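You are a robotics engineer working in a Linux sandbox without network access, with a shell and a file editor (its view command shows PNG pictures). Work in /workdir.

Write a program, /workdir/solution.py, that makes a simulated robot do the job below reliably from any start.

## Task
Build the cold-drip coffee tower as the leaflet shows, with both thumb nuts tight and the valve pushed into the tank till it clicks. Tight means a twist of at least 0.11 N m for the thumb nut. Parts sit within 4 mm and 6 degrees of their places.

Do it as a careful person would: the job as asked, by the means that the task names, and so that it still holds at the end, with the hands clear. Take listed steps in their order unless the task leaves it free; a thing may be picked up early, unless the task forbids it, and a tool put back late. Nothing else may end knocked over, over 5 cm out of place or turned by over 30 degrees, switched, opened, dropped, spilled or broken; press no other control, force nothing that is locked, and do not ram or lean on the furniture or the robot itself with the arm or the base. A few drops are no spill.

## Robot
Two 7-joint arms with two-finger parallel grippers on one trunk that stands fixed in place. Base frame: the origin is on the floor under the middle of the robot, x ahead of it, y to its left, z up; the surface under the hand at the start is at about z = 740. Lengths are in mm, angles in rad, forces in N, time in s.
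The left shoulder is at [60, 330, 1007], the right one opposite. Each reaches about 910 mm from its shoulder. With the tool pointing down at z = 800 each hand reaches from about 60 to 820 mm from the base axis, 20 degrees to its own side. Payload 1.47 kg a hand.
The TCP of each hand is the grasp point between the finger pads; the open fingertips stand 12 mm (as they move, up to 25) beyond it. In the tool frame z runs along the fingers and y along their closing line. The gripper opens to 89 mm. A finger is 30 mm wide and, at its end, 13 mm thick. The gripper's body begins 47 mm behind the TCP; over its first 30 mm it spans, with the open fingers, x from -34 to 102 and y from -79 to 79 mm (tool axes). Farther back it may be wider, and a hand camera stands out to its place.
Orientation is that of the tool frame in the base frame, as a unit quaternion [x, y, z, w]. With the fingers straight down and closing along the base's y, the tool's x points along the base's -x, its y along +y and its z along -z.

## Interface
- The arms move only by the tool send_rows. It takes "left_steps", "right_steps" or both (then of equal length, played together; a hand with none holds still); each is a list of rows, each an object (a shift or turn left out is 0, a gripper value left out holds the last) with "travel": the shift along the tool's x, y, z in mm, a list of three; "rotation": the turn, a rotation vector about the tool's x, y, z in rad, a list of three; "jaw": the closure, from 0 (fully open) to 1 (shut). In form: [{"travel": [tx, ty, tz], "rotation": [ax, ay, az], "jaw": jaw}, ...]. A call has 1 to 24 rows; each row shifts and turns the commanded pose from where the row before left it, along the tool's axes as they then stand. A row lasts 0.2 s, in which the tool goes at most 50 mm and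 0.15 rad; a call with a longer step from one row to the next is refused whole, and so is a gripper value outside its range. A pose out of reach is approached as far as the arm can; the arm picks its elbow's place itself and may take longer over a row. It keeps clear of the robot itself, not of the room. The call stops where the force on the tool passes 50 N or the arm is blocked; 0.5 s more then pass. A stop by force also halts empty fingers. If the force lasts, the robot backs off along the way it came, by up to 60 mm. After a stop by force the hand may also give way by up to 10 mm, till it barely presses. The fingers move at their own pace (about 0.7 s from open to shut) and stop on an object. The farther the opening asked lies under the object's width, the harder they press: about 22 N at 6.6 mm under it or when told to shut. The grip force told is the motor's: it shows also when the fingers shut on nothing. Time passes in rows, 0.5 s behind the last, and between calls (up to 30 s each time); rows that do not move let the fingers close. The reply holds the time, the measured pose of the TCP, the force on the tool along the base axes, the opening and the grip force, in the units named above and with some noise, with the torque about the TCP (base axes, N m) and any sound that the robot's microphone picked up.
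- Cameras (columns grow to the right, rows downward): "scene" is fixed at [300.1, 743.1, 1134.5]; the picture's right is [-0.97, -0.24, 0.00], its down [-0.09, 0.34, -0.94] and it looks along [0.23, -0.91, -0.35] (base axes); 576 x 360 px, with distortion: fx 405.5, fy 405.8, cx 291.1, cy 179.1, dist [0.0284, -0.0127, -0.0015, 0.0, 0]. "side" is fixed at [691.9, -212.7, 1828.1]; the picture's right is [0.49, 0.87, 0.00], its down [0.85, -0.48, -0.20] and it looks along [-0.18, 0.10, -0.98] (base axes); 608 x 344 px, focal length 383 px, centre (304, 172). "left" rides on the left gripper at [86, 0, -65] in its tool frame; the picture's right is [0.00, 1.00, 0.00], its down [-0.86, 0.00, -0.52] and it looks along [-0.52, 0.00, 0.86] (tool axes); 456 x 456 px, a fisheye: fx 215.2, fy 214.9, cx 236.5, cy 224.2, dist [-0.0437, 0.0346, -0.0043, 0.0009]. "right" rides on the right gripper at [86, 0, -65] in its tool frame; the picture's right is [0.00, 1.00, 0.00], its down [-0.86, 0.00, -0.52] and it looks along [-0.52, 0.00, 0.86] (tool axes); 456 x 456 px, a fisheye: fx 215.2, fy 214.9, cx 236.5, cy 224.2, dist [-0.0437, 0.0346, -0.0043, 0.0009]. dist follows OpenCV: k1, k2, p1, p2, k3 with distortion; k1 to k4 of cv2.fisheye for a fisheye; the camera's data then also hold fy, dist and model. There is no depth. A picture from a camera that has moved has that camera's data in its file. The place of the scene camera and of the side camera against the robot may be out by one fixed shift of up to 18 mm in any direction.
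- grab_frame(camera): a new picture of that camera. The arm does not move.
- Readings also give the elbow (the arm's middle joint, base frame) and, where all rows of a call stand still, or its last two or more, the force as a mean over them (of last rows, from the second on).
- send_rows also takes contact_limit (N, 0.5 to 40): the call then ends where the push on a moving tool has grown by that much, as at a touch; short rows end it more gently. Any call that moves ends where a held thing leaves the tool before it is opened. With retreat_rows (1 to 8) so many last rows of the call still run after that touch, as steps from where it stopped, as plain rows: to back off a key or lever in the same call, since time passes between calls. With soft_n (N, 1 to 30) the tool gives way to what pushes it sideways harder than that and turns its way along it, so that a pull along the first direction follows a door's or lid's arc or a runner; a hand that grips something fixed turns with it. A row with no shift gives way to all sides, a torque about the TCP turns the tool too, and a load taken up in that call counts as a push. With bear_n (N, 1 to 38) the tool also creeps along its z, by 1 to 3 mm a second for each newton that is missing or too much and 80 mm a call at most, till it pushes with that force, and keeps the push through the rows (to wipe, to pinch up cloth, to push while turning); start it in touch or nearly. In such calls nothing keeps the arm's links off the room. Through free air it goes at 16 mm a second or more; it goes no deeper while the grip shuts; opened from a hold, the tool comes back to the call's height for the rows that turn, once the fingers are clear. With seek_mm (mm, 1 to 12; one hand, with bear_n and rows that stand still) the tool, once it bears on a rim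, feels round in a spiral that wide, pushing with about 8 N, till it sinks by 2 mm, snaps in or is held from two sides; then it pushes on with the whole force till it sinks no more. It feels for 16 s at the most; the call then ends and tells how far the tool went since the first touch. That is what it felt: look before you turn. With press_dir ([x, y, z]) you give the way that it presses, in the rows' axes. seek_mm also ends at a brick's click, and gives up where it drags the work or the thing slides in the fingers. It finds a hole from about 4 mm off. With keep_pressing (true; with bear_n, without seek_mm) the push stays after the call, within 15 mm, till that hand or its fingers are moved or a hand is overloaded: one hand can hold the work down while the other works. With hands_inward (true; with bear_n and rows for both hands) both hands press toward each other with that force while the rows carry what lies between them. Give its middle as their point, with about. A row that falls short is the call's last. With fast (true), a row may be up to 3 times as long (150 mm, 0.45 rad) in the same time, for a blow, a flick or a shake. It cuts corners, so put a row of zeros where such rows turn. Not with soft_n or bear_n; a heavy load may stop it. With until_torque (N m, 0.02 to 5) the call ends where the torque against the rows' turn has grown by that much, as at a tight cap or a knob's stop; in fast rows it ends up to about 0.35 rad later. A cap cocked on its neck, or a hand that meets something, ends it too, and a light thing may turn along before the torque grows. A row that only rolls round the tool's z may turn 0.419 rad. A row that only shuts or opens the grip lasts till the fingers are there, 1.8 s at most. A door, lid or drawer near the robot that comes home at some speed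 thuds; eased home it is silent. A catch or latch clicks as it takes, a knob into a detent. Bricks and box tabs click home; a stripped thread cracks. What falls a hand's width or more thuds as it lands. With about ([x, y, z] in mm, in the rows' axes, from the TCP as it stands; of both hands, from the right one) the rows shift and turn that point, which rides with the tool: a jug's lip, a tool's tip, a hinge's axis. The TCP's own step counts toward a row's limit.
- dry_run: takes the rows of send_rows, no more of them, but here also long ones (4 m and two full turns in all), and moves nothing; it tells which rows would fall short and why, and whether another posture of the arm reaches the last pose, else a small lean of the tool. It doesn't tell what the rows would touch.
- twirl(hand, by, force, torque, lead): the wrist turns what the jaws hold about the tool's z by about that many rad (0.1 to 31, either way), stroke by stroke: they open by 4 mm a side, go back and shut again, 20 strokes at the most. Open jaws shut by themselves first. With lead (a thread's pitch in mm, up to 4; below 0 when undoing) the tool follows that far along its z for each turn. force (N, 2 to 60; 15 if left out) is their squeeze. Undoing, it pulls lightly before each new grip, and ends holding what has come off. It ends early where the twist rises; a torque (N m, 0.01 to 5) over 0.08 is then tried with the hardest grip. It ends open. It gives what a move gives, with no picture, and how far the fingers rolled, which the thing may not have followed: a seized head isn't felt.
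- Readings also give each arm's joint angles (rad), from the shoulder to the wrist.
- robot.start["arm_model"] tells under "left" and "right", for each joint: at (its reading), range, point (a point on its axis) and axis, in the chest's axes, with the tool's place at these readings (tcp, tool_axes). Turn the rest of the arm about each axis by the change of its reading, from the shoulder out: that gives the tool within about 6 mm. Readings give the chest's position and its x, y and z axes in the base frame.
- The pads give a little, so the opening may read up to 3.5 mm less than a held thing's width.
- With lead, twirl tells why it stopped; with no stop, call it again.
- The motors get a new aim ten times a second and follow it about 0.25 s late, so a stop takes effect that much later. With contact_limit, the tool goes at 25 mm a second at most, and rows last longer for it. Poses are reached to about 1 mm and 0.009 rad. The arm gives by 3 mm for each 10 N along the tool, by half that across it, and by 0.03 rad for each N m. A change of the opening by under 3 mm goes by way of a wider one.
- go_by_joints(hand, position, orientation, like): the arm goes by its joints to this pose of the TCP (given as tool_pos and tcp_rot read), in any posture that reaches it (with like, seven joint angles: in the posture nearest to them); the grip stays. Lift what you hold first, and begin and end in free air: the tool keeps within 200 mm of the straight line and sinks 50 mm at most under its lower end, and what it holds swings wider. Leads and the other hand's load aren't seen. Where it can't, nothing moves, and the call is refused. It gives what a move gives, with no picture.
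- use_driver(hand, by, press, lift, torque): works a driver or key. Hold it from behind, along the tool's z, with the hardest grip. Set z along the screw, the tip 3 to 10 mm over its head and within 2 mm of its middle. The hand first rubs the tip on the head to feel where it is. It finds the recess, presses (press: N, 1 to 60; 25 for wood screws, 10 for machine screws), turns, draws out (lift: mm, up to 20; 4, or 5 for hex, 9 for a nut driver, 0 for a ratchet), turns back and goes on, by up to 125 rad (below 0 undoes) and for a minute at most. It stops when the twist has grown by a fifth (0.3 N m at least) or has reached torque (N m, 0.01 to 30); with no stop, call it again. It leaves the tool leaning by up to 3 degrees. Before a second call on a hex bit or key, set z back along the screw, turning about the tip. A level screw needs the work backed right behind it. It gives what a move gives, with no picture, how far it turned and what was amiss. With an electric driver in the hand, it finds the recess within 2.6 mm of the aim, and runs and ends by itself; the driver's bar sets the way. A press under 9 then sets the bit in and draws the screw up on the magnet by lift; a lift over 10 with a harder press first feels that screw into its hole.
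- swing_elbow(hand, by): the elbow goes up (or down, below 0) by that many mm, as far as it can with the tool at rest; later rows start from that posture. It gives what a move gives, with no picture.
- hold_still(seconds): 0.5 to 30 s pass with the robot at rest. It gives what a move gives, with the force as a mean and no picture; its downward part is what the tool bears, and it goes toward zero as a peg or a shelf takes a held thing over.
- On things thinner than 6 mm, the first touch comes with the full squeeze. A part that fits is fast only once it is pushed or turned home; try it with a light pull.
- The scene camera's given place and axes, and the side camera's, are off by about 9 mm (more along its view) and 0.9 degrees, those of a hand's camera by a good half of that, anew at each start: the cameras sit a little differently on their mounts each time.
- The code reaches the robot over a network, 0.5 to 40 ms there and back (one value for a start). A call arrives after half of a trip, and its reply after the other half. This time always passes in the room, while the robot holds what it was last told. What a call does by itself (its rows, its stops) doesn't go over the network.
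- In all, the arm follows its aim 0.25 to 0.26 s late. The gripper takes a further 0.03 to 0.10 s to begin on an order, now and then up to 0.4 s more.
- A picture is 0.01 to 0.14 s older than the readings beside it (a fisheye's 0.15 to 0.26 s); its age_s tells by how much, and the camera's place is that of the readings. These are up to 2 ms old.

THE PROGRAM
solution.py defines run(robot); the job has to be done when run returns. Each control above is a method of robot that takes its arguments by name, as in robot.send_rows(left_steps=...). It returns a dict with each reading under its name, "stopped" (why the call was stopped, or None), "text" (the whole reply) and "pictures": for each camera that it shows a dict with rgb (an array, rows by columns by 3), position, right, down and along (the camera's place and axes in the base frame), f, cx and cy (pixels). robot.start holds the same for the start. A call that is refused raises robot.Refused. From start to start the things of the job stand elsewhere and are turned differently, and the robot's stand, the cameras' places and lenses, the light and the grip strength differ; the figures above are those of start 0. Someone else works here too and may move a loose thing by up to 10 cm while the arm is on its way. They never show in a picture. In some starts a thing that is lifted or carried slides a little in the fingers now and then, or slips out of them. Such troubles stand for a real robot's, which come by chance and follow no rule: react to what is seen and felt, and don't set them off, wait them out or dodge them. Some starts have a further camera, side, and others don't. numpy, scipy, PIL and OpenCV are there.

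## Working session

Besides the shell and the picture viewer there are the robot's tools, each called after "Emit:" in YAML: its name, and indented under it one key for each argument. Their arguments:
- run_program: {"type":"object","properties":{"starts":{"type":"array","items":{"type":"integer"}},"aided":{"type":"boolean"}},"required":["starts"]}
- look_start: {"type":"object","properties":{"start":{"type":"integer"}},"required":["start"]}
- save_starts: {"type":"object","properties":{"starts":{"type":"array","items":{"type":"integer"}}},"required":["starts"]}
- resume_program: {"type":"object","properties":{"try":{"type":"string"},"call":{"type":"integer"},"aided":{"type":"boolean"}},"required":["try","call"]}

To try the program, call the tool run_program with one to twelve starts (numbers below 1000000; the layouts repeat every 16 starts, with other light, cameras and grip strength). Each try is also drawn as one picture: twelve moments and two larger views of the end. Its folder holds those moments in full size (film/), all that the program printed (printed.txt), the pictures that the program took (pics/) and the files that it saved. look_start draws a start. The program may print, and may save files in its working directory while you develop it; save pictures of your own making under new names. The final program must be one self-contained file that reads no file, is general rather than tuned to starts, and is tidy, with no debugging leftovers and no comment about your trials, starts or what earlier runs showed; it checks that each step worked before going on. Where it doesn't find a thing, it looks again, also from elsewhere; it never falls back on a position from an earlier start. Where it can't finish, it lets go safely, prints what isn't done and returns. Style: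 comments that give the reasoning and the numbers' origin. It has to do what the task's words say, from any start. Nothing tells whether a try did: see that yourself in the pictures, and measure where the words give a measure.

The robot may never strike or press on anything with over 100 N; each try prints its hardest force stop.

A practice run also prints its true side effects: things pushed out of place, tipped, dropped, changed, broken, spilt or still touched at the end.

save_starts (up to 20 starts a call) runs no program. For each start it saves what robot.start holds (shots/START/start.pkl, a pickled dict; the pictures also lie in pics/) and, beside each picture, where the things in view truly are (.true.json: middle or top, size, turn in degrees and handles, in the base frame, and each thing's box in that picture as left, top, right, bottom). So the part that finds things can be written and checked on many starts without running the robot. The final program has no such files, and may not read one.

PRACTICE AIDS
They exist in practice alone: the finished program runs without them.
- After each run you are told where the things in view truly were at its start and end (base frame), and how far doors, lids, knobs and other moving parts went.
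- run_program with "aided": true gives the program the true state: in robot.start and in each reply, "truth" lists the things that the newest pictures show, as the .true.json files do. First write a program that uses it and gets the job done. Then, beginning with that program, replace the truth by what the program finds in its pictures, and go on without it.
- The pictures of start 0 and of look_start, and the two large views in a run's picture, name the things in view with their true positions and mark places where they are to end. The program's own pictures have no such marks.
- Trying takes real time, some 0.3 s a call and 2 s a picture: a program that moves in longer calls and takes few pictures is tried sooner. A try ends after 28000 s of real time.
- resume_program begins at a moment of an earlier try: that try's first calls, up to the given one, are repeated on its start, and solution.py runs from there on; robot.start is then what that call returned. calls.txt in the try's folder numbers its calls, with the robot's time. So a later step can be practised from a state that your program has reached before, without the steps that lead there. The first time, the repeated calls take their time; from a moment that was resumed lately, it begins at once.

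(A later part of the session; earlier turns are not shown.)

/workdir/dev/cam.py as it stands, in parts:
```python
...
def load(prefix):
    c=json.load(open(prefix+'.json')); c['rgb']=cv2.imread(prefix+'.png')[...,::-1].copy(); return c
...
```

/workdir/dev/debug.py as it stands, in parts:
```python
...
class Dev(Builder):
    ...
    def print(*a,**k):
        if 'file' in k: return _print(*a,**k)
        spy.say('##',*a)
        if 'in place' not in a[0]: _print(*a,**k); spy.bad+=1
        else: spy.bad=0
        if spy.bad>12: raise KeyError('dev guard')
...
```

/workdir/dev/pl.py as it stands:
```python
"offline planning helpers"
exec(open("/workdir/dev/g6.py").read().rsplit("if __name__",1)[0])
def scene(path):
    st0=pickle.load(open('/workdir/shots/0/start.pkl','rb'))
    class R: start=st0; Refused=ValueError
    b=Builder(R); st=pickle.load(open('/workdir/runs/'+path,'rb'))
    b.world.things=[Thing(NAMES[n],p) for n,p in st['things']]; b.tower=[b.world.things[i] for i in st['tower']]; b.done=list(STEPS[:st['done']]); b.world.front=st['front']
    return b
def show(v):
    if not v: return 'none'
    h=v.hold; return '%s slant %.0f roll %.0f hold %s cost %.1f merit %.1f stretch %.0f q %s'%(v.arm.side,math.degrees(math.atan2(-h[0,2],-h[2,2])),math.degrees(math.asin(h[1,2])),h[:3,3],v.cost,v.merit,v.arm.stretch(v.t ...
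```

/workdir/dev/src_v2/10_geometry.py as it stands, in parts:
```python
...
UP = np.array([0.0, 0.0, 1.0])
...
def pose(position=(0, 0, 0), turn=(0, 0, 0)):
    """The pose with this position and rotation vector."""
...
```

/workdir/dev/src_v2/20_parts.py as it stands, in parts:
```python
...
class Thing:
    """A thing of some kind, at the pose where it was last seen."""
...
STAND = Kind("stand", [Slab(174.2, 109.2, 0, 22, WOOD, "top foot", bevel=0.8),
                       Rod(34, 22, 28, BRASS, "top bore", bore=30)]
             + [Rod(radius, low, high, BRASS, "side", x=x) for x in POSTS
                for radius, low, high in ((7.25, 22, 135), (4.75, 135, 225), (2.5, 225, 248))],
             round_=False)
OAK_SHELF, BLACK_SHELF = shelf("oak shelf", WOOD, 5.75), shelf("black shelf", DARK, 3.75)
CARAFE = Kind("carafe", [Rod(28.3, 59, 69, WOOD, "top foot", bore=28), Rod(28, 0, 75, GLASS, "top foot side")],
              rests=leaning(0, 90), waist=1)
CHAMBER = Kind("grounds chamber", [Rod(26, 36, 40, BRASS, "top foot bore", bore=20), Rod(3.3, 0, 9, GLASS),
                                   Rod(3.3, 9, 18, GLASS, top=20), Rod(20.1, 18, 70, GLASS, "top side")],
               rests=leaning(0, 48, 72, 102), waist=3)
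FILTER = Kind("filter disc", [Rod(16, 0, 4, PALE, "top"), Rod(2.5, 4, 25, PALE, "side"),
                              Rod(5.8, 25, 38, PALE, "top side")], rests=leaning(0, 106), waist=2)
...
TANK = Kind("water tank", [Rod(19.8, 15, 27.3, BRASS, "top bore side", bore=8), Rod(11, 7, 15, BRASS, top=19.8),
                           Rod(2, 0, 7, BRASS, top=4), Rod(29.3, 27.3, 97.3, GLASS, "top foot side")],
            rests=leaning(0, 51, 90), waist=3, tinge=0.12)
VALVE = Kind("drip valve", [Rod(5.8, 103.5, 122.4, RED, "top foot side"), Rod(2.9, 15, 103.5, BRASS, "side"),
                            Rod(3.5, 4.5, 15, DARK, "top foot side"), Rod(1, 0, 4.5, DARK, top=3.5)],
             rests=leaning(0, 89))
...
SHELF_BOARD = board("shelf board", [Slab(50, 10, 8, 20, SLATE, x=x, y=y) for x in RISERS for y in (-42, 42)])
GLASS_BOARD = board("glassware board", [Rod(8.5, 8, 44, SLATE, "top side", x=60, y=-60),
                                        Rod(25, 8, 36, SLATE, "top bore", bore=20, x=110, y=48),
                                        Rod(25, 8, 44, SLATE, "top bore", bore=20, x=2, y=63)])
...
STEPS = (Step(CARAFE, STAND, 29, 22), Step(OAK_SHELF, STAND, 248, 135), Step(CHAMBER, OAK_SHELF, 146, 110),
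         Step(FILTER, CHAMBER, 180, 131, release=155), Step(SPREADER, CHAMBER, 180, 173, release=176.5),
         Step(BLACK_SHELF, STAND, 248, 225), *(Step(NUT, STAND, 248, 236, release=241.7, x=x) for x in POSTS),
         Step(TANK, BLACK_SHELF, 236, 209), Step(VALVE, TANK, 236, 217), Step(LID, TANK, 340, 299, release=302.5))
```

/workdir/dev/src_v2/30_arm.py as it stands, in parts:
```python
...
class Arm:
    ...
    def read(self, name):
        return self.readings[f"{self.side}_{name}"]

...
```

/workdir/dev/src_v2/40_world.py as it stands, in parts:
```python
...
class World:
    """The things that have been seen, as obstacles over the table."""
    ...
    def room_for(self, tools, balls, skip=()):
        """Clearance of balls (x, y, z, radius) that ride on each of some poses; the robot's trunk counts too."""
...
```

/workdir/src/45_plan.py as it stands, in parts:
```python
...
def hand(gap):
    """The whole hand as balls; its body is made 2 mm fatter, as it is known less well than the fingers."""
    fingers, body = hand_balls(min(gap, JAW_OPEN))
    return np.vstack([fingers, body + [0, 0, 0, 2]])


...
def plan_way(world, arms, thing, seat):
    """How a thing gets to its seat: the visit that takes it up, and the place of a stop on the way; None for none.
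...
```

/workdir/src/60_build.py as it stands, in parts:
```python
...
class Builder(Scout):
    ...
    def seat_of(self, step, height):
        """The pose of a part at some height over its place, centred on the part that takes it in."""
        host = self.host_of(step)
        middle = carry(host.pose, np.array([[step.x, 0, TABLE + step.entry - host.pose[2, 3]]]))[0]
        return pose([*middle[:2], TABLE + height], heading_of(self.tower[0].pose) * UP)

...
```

View /workdir/view/a.png

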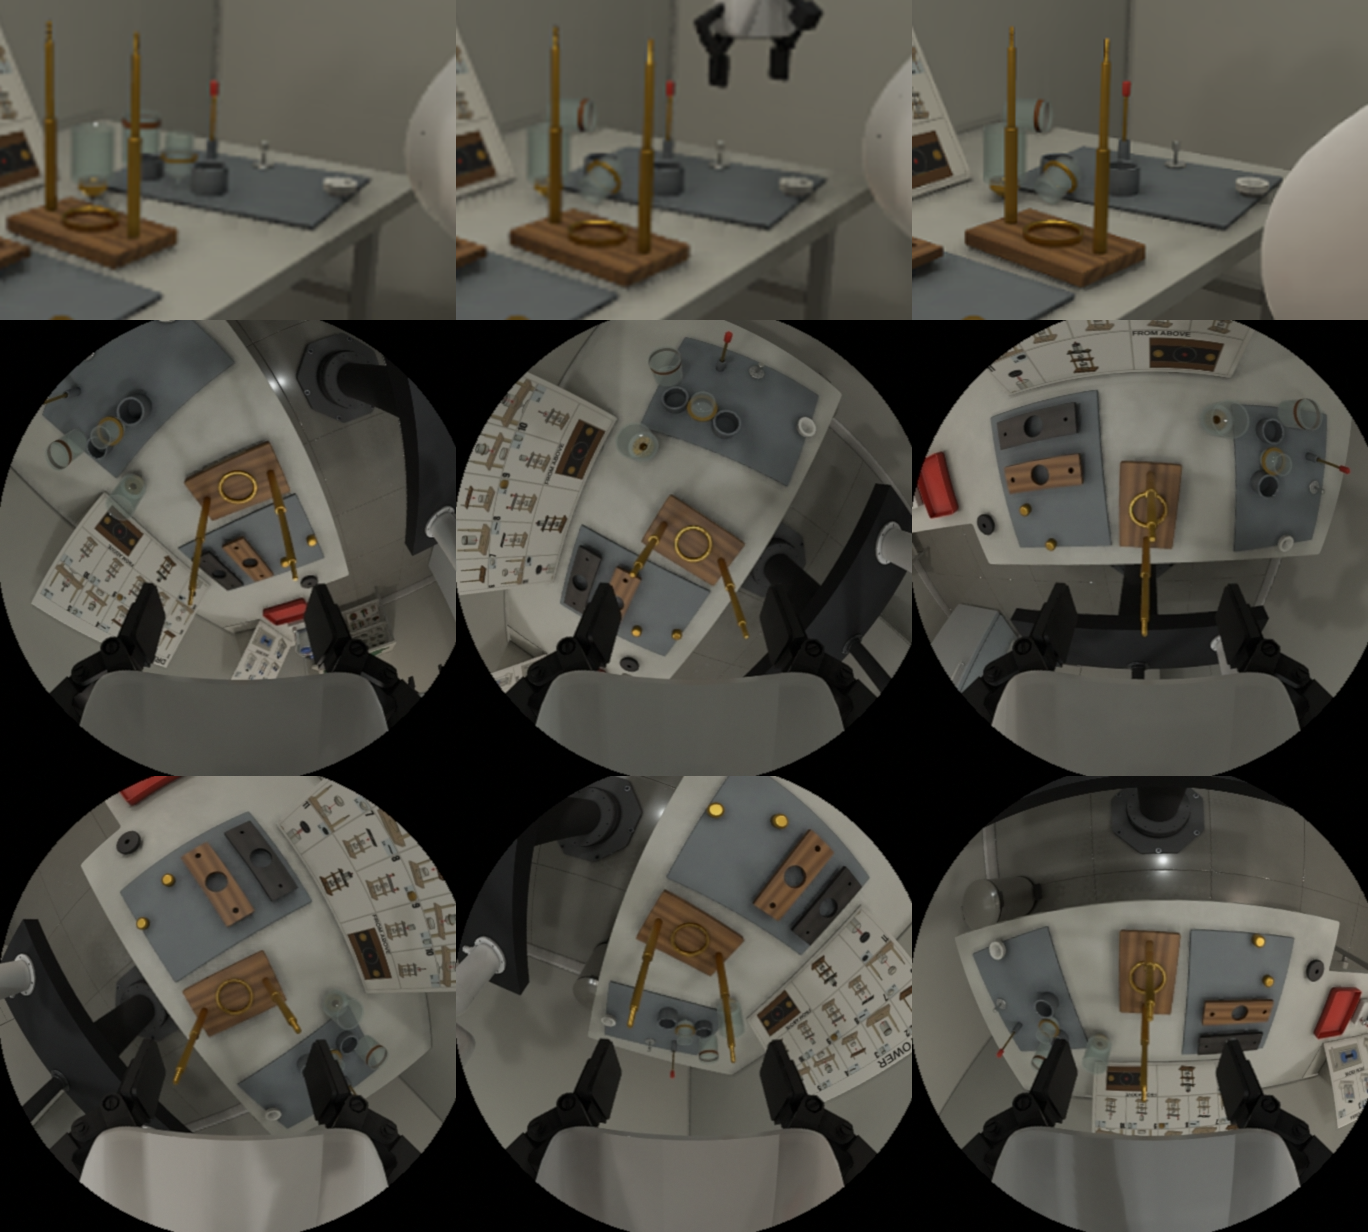

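```bash
cd /workdir; export OMP_NUM_THREADS=1 OPENBLAS_NUM_THREADS=1; python - <<'E'
import cv2,numpy as np,glob,json
R='runs/043_start148/'
ps=sorted(glob.glob(R+'pics/1[7-9][0-9]_right.png')+glob.glob(R+'pics/20[0-9]_right.png'))
for p in ps:
    j=json.load(open(p[:-3]+'json')); print(p[-13:],np.round(j['position']),np.round(j['along'],2),j.get('time_s'))
calls=[l.split() for l in open(R+'calls.txt')]
g=[c for c in calls if c[3]=='grab_frame']; allp=sorted(glob.glob(R+'pics/*_[lr]*.png'),key=lambda p:int(p.split('/')[-1].split('_')[0])); allp=[p for p in allp if '/000_' not in p]
print(len(g),len(allp)); m={int(c[0]):p for c,p in zip(g,allp)}
sel=[m[k] for k in (145,148,151,163,166,170)]; print(sel)
ims=[cv2.imread(p) for p in sel]
cv2.imwrite('view/a.png',np.vstack([np.hstack(ims[:3]),np.hstack(ims[3:6])]))
E
cat > /tmp/t148.py <<'E'
exec(open('/workdir/dev/pl.py').read())
b=scene('039_start139/state1.pkl')
def T(k,m,yaw=0,lean=0):
    P=pose([0,0,0],UP*math.radians(yaw)); P[:3,3]=np.array(m)-P[:3,:3]@k.middle; return Thing(k,P)
b.world.things=[T(STAND,[563,-65,864],-5),T(CARAFE,[768,-344,785.5]),T(CHAMBER,[668,-295,783]),T(TANK,[731,-186,788]),T(VALVE,[687,-411,809]),T(FILTER,[620,-446,767]),T(GLASS_BOARD,[634,-344,762],7),T(SHELF_BOARD,[636,136,750]),T(OAK_SHELF,[651,136,765],-90),T(BLACK_SHELF,[746,135,765],-90)]
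b.tower=b.world.things[:1]; b.world.front=470; b.done=[]
c=b.world.things[1]
v,stop=plan_way(b.world,b.arms,c,b.seat_of(STEPS[0],22)); print(show(v),stop, v.tool, v.loaded[:3,3])
for t in b.world.things: print(t.kind.name, World([t]).room_for(np.array([v.tool,v.loaded,v.empty]),hand(69)))
E
timeout 100 python /tmp/t148.py
```

```text
173_right.png [ 810. -270.  927.] [-0.26 -0.45 -0.86] None
176_right.png [ 744. -287.  926.] [-0.26 -0.45 -0.86] None
179_right.png [ 828. -365.  924.] [-0.5  -0.13 -0.86] None
193_right.png [ 515. -237.  975.] [ 0.5  -0.13 -0.86] None
196_right.png [ 581. -151.  974.] [ 0.23 -0.46 -0.86] None
200_right.png [ 738. -182.  975.] [-0.39 -0.34 -0.85] None
205_right.png [ 753. -332.  975.] [-0.45  0.25 -0.86] None
209_right.png [ 609. -395.  976.] [ 0.12  0.5  -0.85] None
573 573
['runs/043_start148/pics/173_right.png', 'runs/043_start148/pics/176_right.png', 'runs/043_start148/pics/179_right.png', 'runs/043_start148/pics/193_right.png', 'runs/043_start148/pics/196_right.png', 'runs/043_start148/pics/200_right.png']
right slant -0 roll 0 hold [ 5.   0.  60.6] cost -6.1 merit 26.8 stretch 631 q [-0.04  1.03  0.03  0.81 -0.03  1.3  -1.06] None [[   0.5     0.87   -0.    765.5 ]
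 [   0.87   -0.5     0.   -348.33]
 [   0.     -0.     -1.    808.6 ]
 [   0.      0.      0.      1.  ]] [ 765.5  -348.33  848.6 ]
stand [30. 30. 30.]
carafe [ 6.21 10.66 18.94]
grounds chamber [30. 30. 30.]
water tank [30. 30. 30.]
drip valve [30. 30. 30.]
filter disc [30. 30. 30.]
glassware board [17.05 30.   30.  ]
shelf board [30. 30. 30.]
oak shelf [30. 30. 30.]
black shelf [30. 30. 30.]
```

View /workdir/view/a.png

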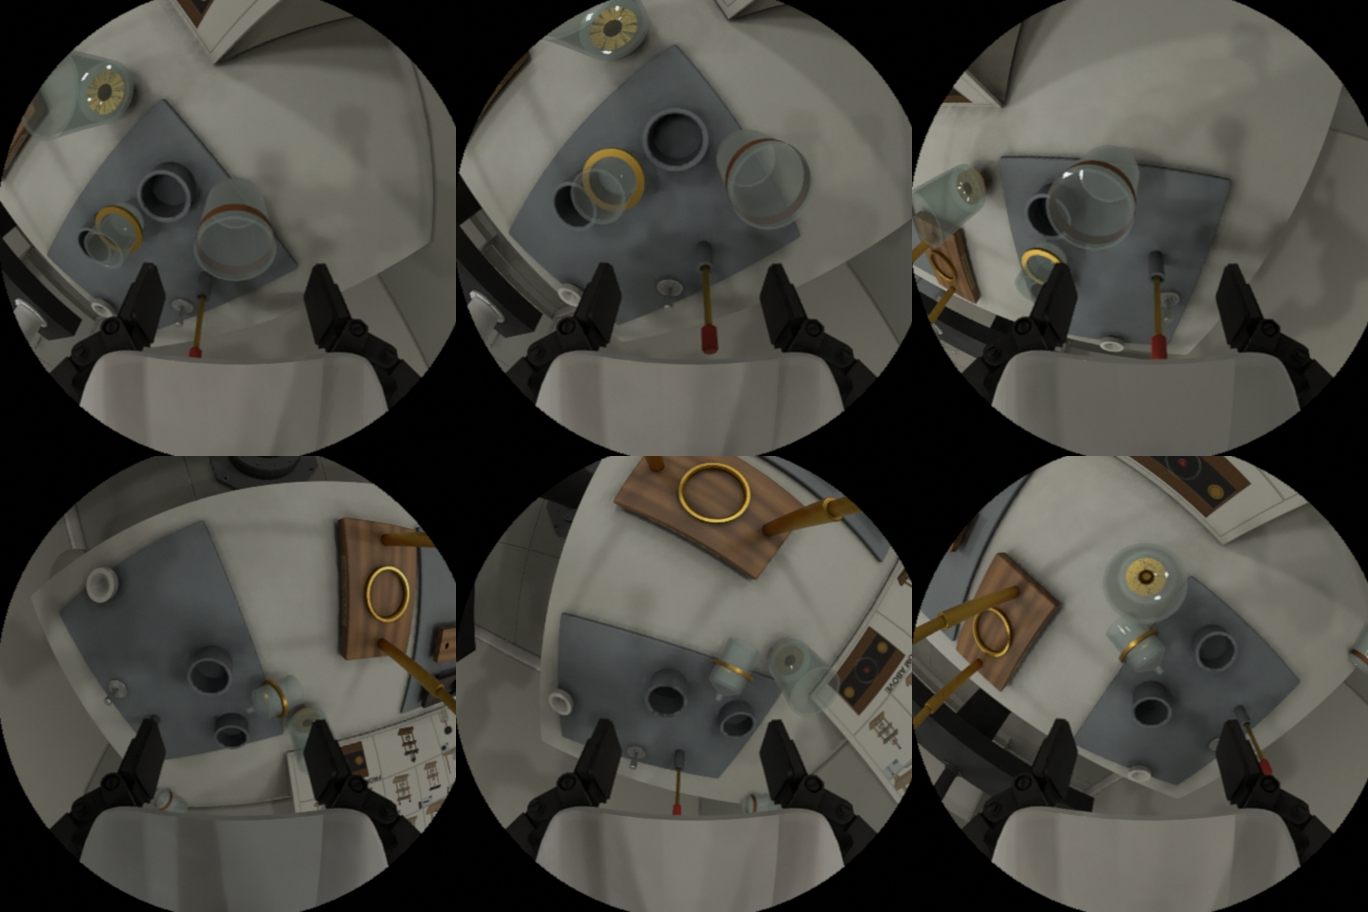

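Emit:
run_program:
  starts: [139,141]
  aided: true

```text
start 139: the program ran to its end; ended at 1583 s after 800 calls; force stops 0; side effects: none; picture: runs/044_start139/film.png
truly, at the start (base frame, mm): drip stand middle [565.0, -227.0, 864.0], turned -83.0 degrees; small carafe middle [657.0, -656.0, 777.0], turned -160.0 degrees; oak shelf middle [640.0, 45.0, 765.0], turned -90.0 degrees; grounds chamber middle [697.0, -466.0, 783.0], turned 106.0 degrees; filter disc middle [639.0, -547.0, 767.0], turned 32.0 degrees; drip spreader middle [570.0, -604.0, 756.0], turned 148.0 degrees; black shelf middle [735.0, 45.0, 765.0], turned -90.0 degrees; water tank middle [703.0, -154.0, 788.0], turned 169.0 degrees; tank lid middle [466.0, 100.0, 756.0], turned 1.0 degrees; thumb nut middle [579.0, 67.0, 757.0], turned 85.0 degrees; thumb nut middle [556.0, 190.0, 749.0], turned -10.0 degrees; drip valve middle [685.0, -545.0, 809.0], turned -90.0 degrees; shelf board middle [625.0, 45.0, 750.0], turned -90.0 degrees; glassware board middle [625.0, -485.0, 762.0], turned -90.0 degrees
truly, at the end (base frame, mm): drip stand middle [564.0, -227.0, 864.0], turned -83.0 degrees; small carafe middle [564.0, -227.0, 799.0], turned -115.0 degrees; oak shelf middle [565.0, -228.0, 880.0], turned -83.0 degrees; grounds chamber middle [566.0, -227.0, 885.0], turned 172.0 degrees; filter disc middle [567.0, -228.0, 890.0], turned 109.0 degrees; drip spreader middle [567.0, -227.0, 921.0], turned 133.0 degrees; black shelf middle [565.0, -228.0, 970.0], turned -83.0 degrees; water tank middle [564.0, -227.0, 997.0], turned 80.0 degrees; tank lid middle [564.0, -228.0, 1047.0], turned -29.0 degrees; thumb nut middle [556.0, -162.0, 985.0],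 turned -23.0 degrees; thumb nut middle [573.0, -293.0, 985.0], turned -92.0 degrees; drip valve middle [564.0, -227.0, 1019.0], turned -45.0 degrees
The carafe is in place.
Setback: the right arm fell short of its goal.
The oak shelf is in place.
Setback: the grounds chamber has left the fingers.
Looking for the grounds chamber again.
The grounds chamber is in place.
The filter disc is in place.
The drip spreader is in place.
The black shelf is in place.
The thumb nut is in place.
The thumb nut is in place.
The water tank is in place.
The drip valve is in place.
The tank lid is in place.
The tower is built.

start 141: the program ran to its end; ended at 1356 s after 659 calls; force stops 0; side effects: none; picture: runs/044_start141/film.png
truly, at the start (base frame, mm): drip stand middle [587.0, -181.0, 864.0], turned 52.0 degrees; small carafe middle [627.0, -563.0, 783.0], turned -150.0 degrees; oak shelf middle [643.0, 84.0, 765.0], turned -91.0 degrees; grounds chamber middle [739.0, -154.0, 775.0], turned -138.0 degrees; filter disc middle [459.0, -380.0, 763.0], turned 132.0 degrees; drip spreader middle [549.0, -405.0, 756.0], turned -137.0 degrees; black shelf middle [738.0, 83.0, 765.0], turned -91.0 degrees; water tank middle [795.0, -472.0, 788.0], turned -41.0 degrees; tank lid middle [538.0, 102.0, 756.0], turned -173.0 degrees; thumb nut middle [693.0, 211.0, 754.0], turned -108.0 degrees; thumb nut middle [471.0, 241.0, 749.0], turned -173.0 degrees; drip valve middle [688.0, -493.0, 809.0], turned -92.0 degrees; shelf board middle [628.0, 85.0, 750.0], turned -91.0 degrees; glassware board middle [631.0, -431.0, 762.0], turned -92.0 degrees
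truly, at the end (base frame, mm): drip stand middle [588.0, -181.0, 864.0], turned 52.0 degrees; small carafe middle [588.0, -180.0, 799.0], turned -145.0 degrees; oak shelf middle [588.0, -181.0, 880.0], turned 52.0 degrees; grounds chamber middle [588.0, -181.0, 885.0], turned -168.0 degrees; filter disc middle [588.0, -180.0, 890.0], turned 124.0 degrees; drip spreader middle [588.0, -180.0, 921.0], turned -148.0 degrees; black shelf middle [588.0, -181.0, 970.0], turned -128.0 degrees; water tank middle [587.0, -181.0, 997.0], turned 64.0 degrees; tank lid middle [587.0, -181.0, 1047.0], turned 158.0 degrees; thumb nut middle [547.0, -233.0, 985.0], turned 164.0 degrees; thumb nut middle [628.0, -129.0, 985.0], turned -172.0 degrees; drip valve middle [587.0, -181.0, 1019.0], turned -92.0 degrees
The carafe is in place.
The oak shelf is in place.
The grounds chamber is in place.
The filter disc is in place.
The drip spreader is in place.
The black shelf is in place.
The thumb nut is in place.
The thumb nut is in place.
The water tank is in place.
The drip valve is in place.
The tank lid is in place.
The tower is built.
```

```bash
cd /workdir; cmp solution.py runs/043_start159/solution.py && echo same; grep -nE "open\(|pickle|truth|RESUME|import os|imwrite" solution.py
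```

```text
same
1503:def ways_into_open(world, thing):
1940:        for shift in ways_into_open(self.world, part):
```

View /workdir/runs/043_start159/film.png

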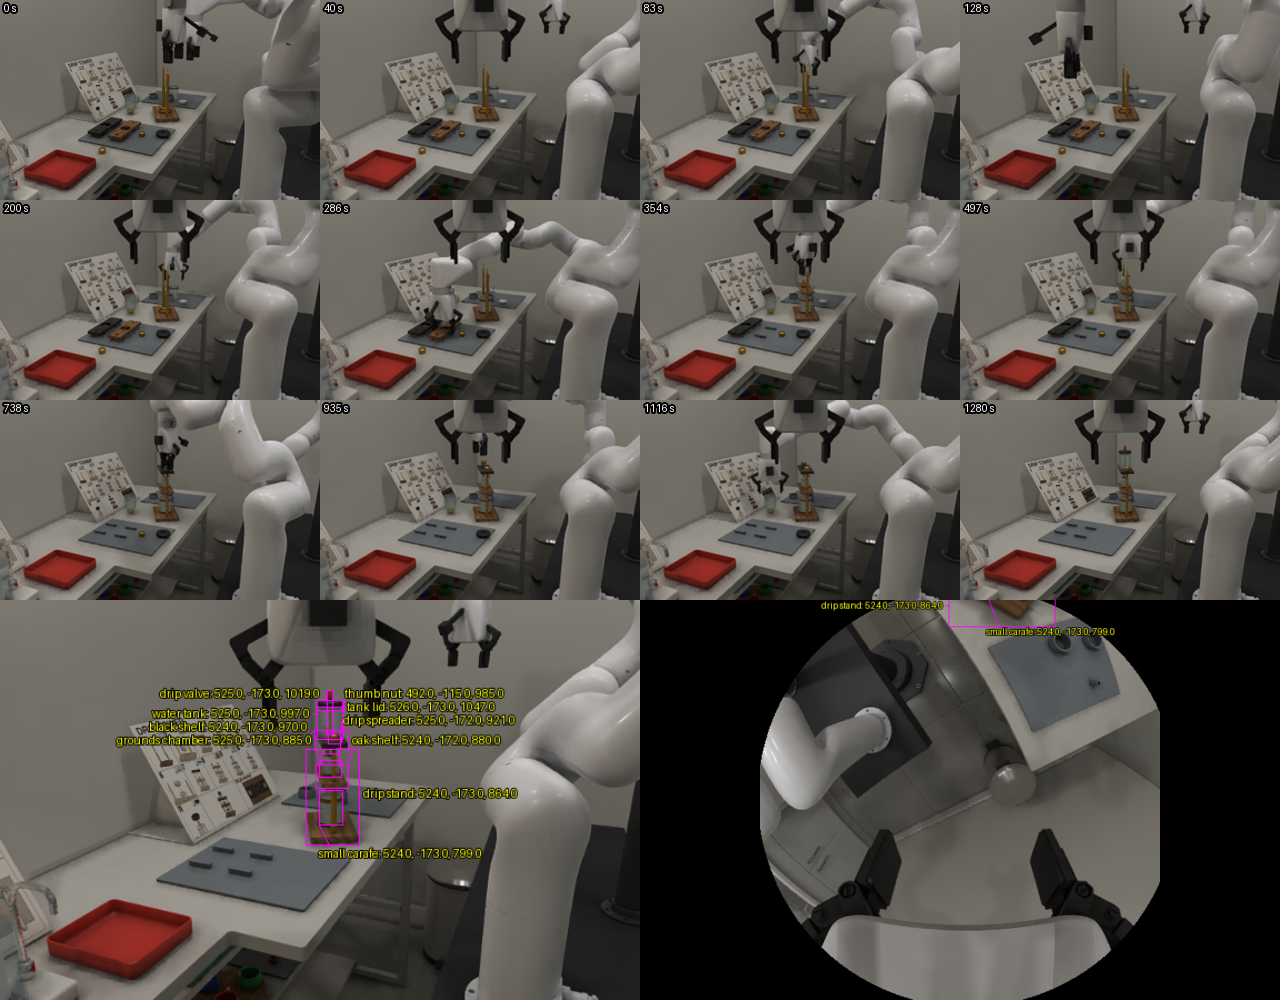

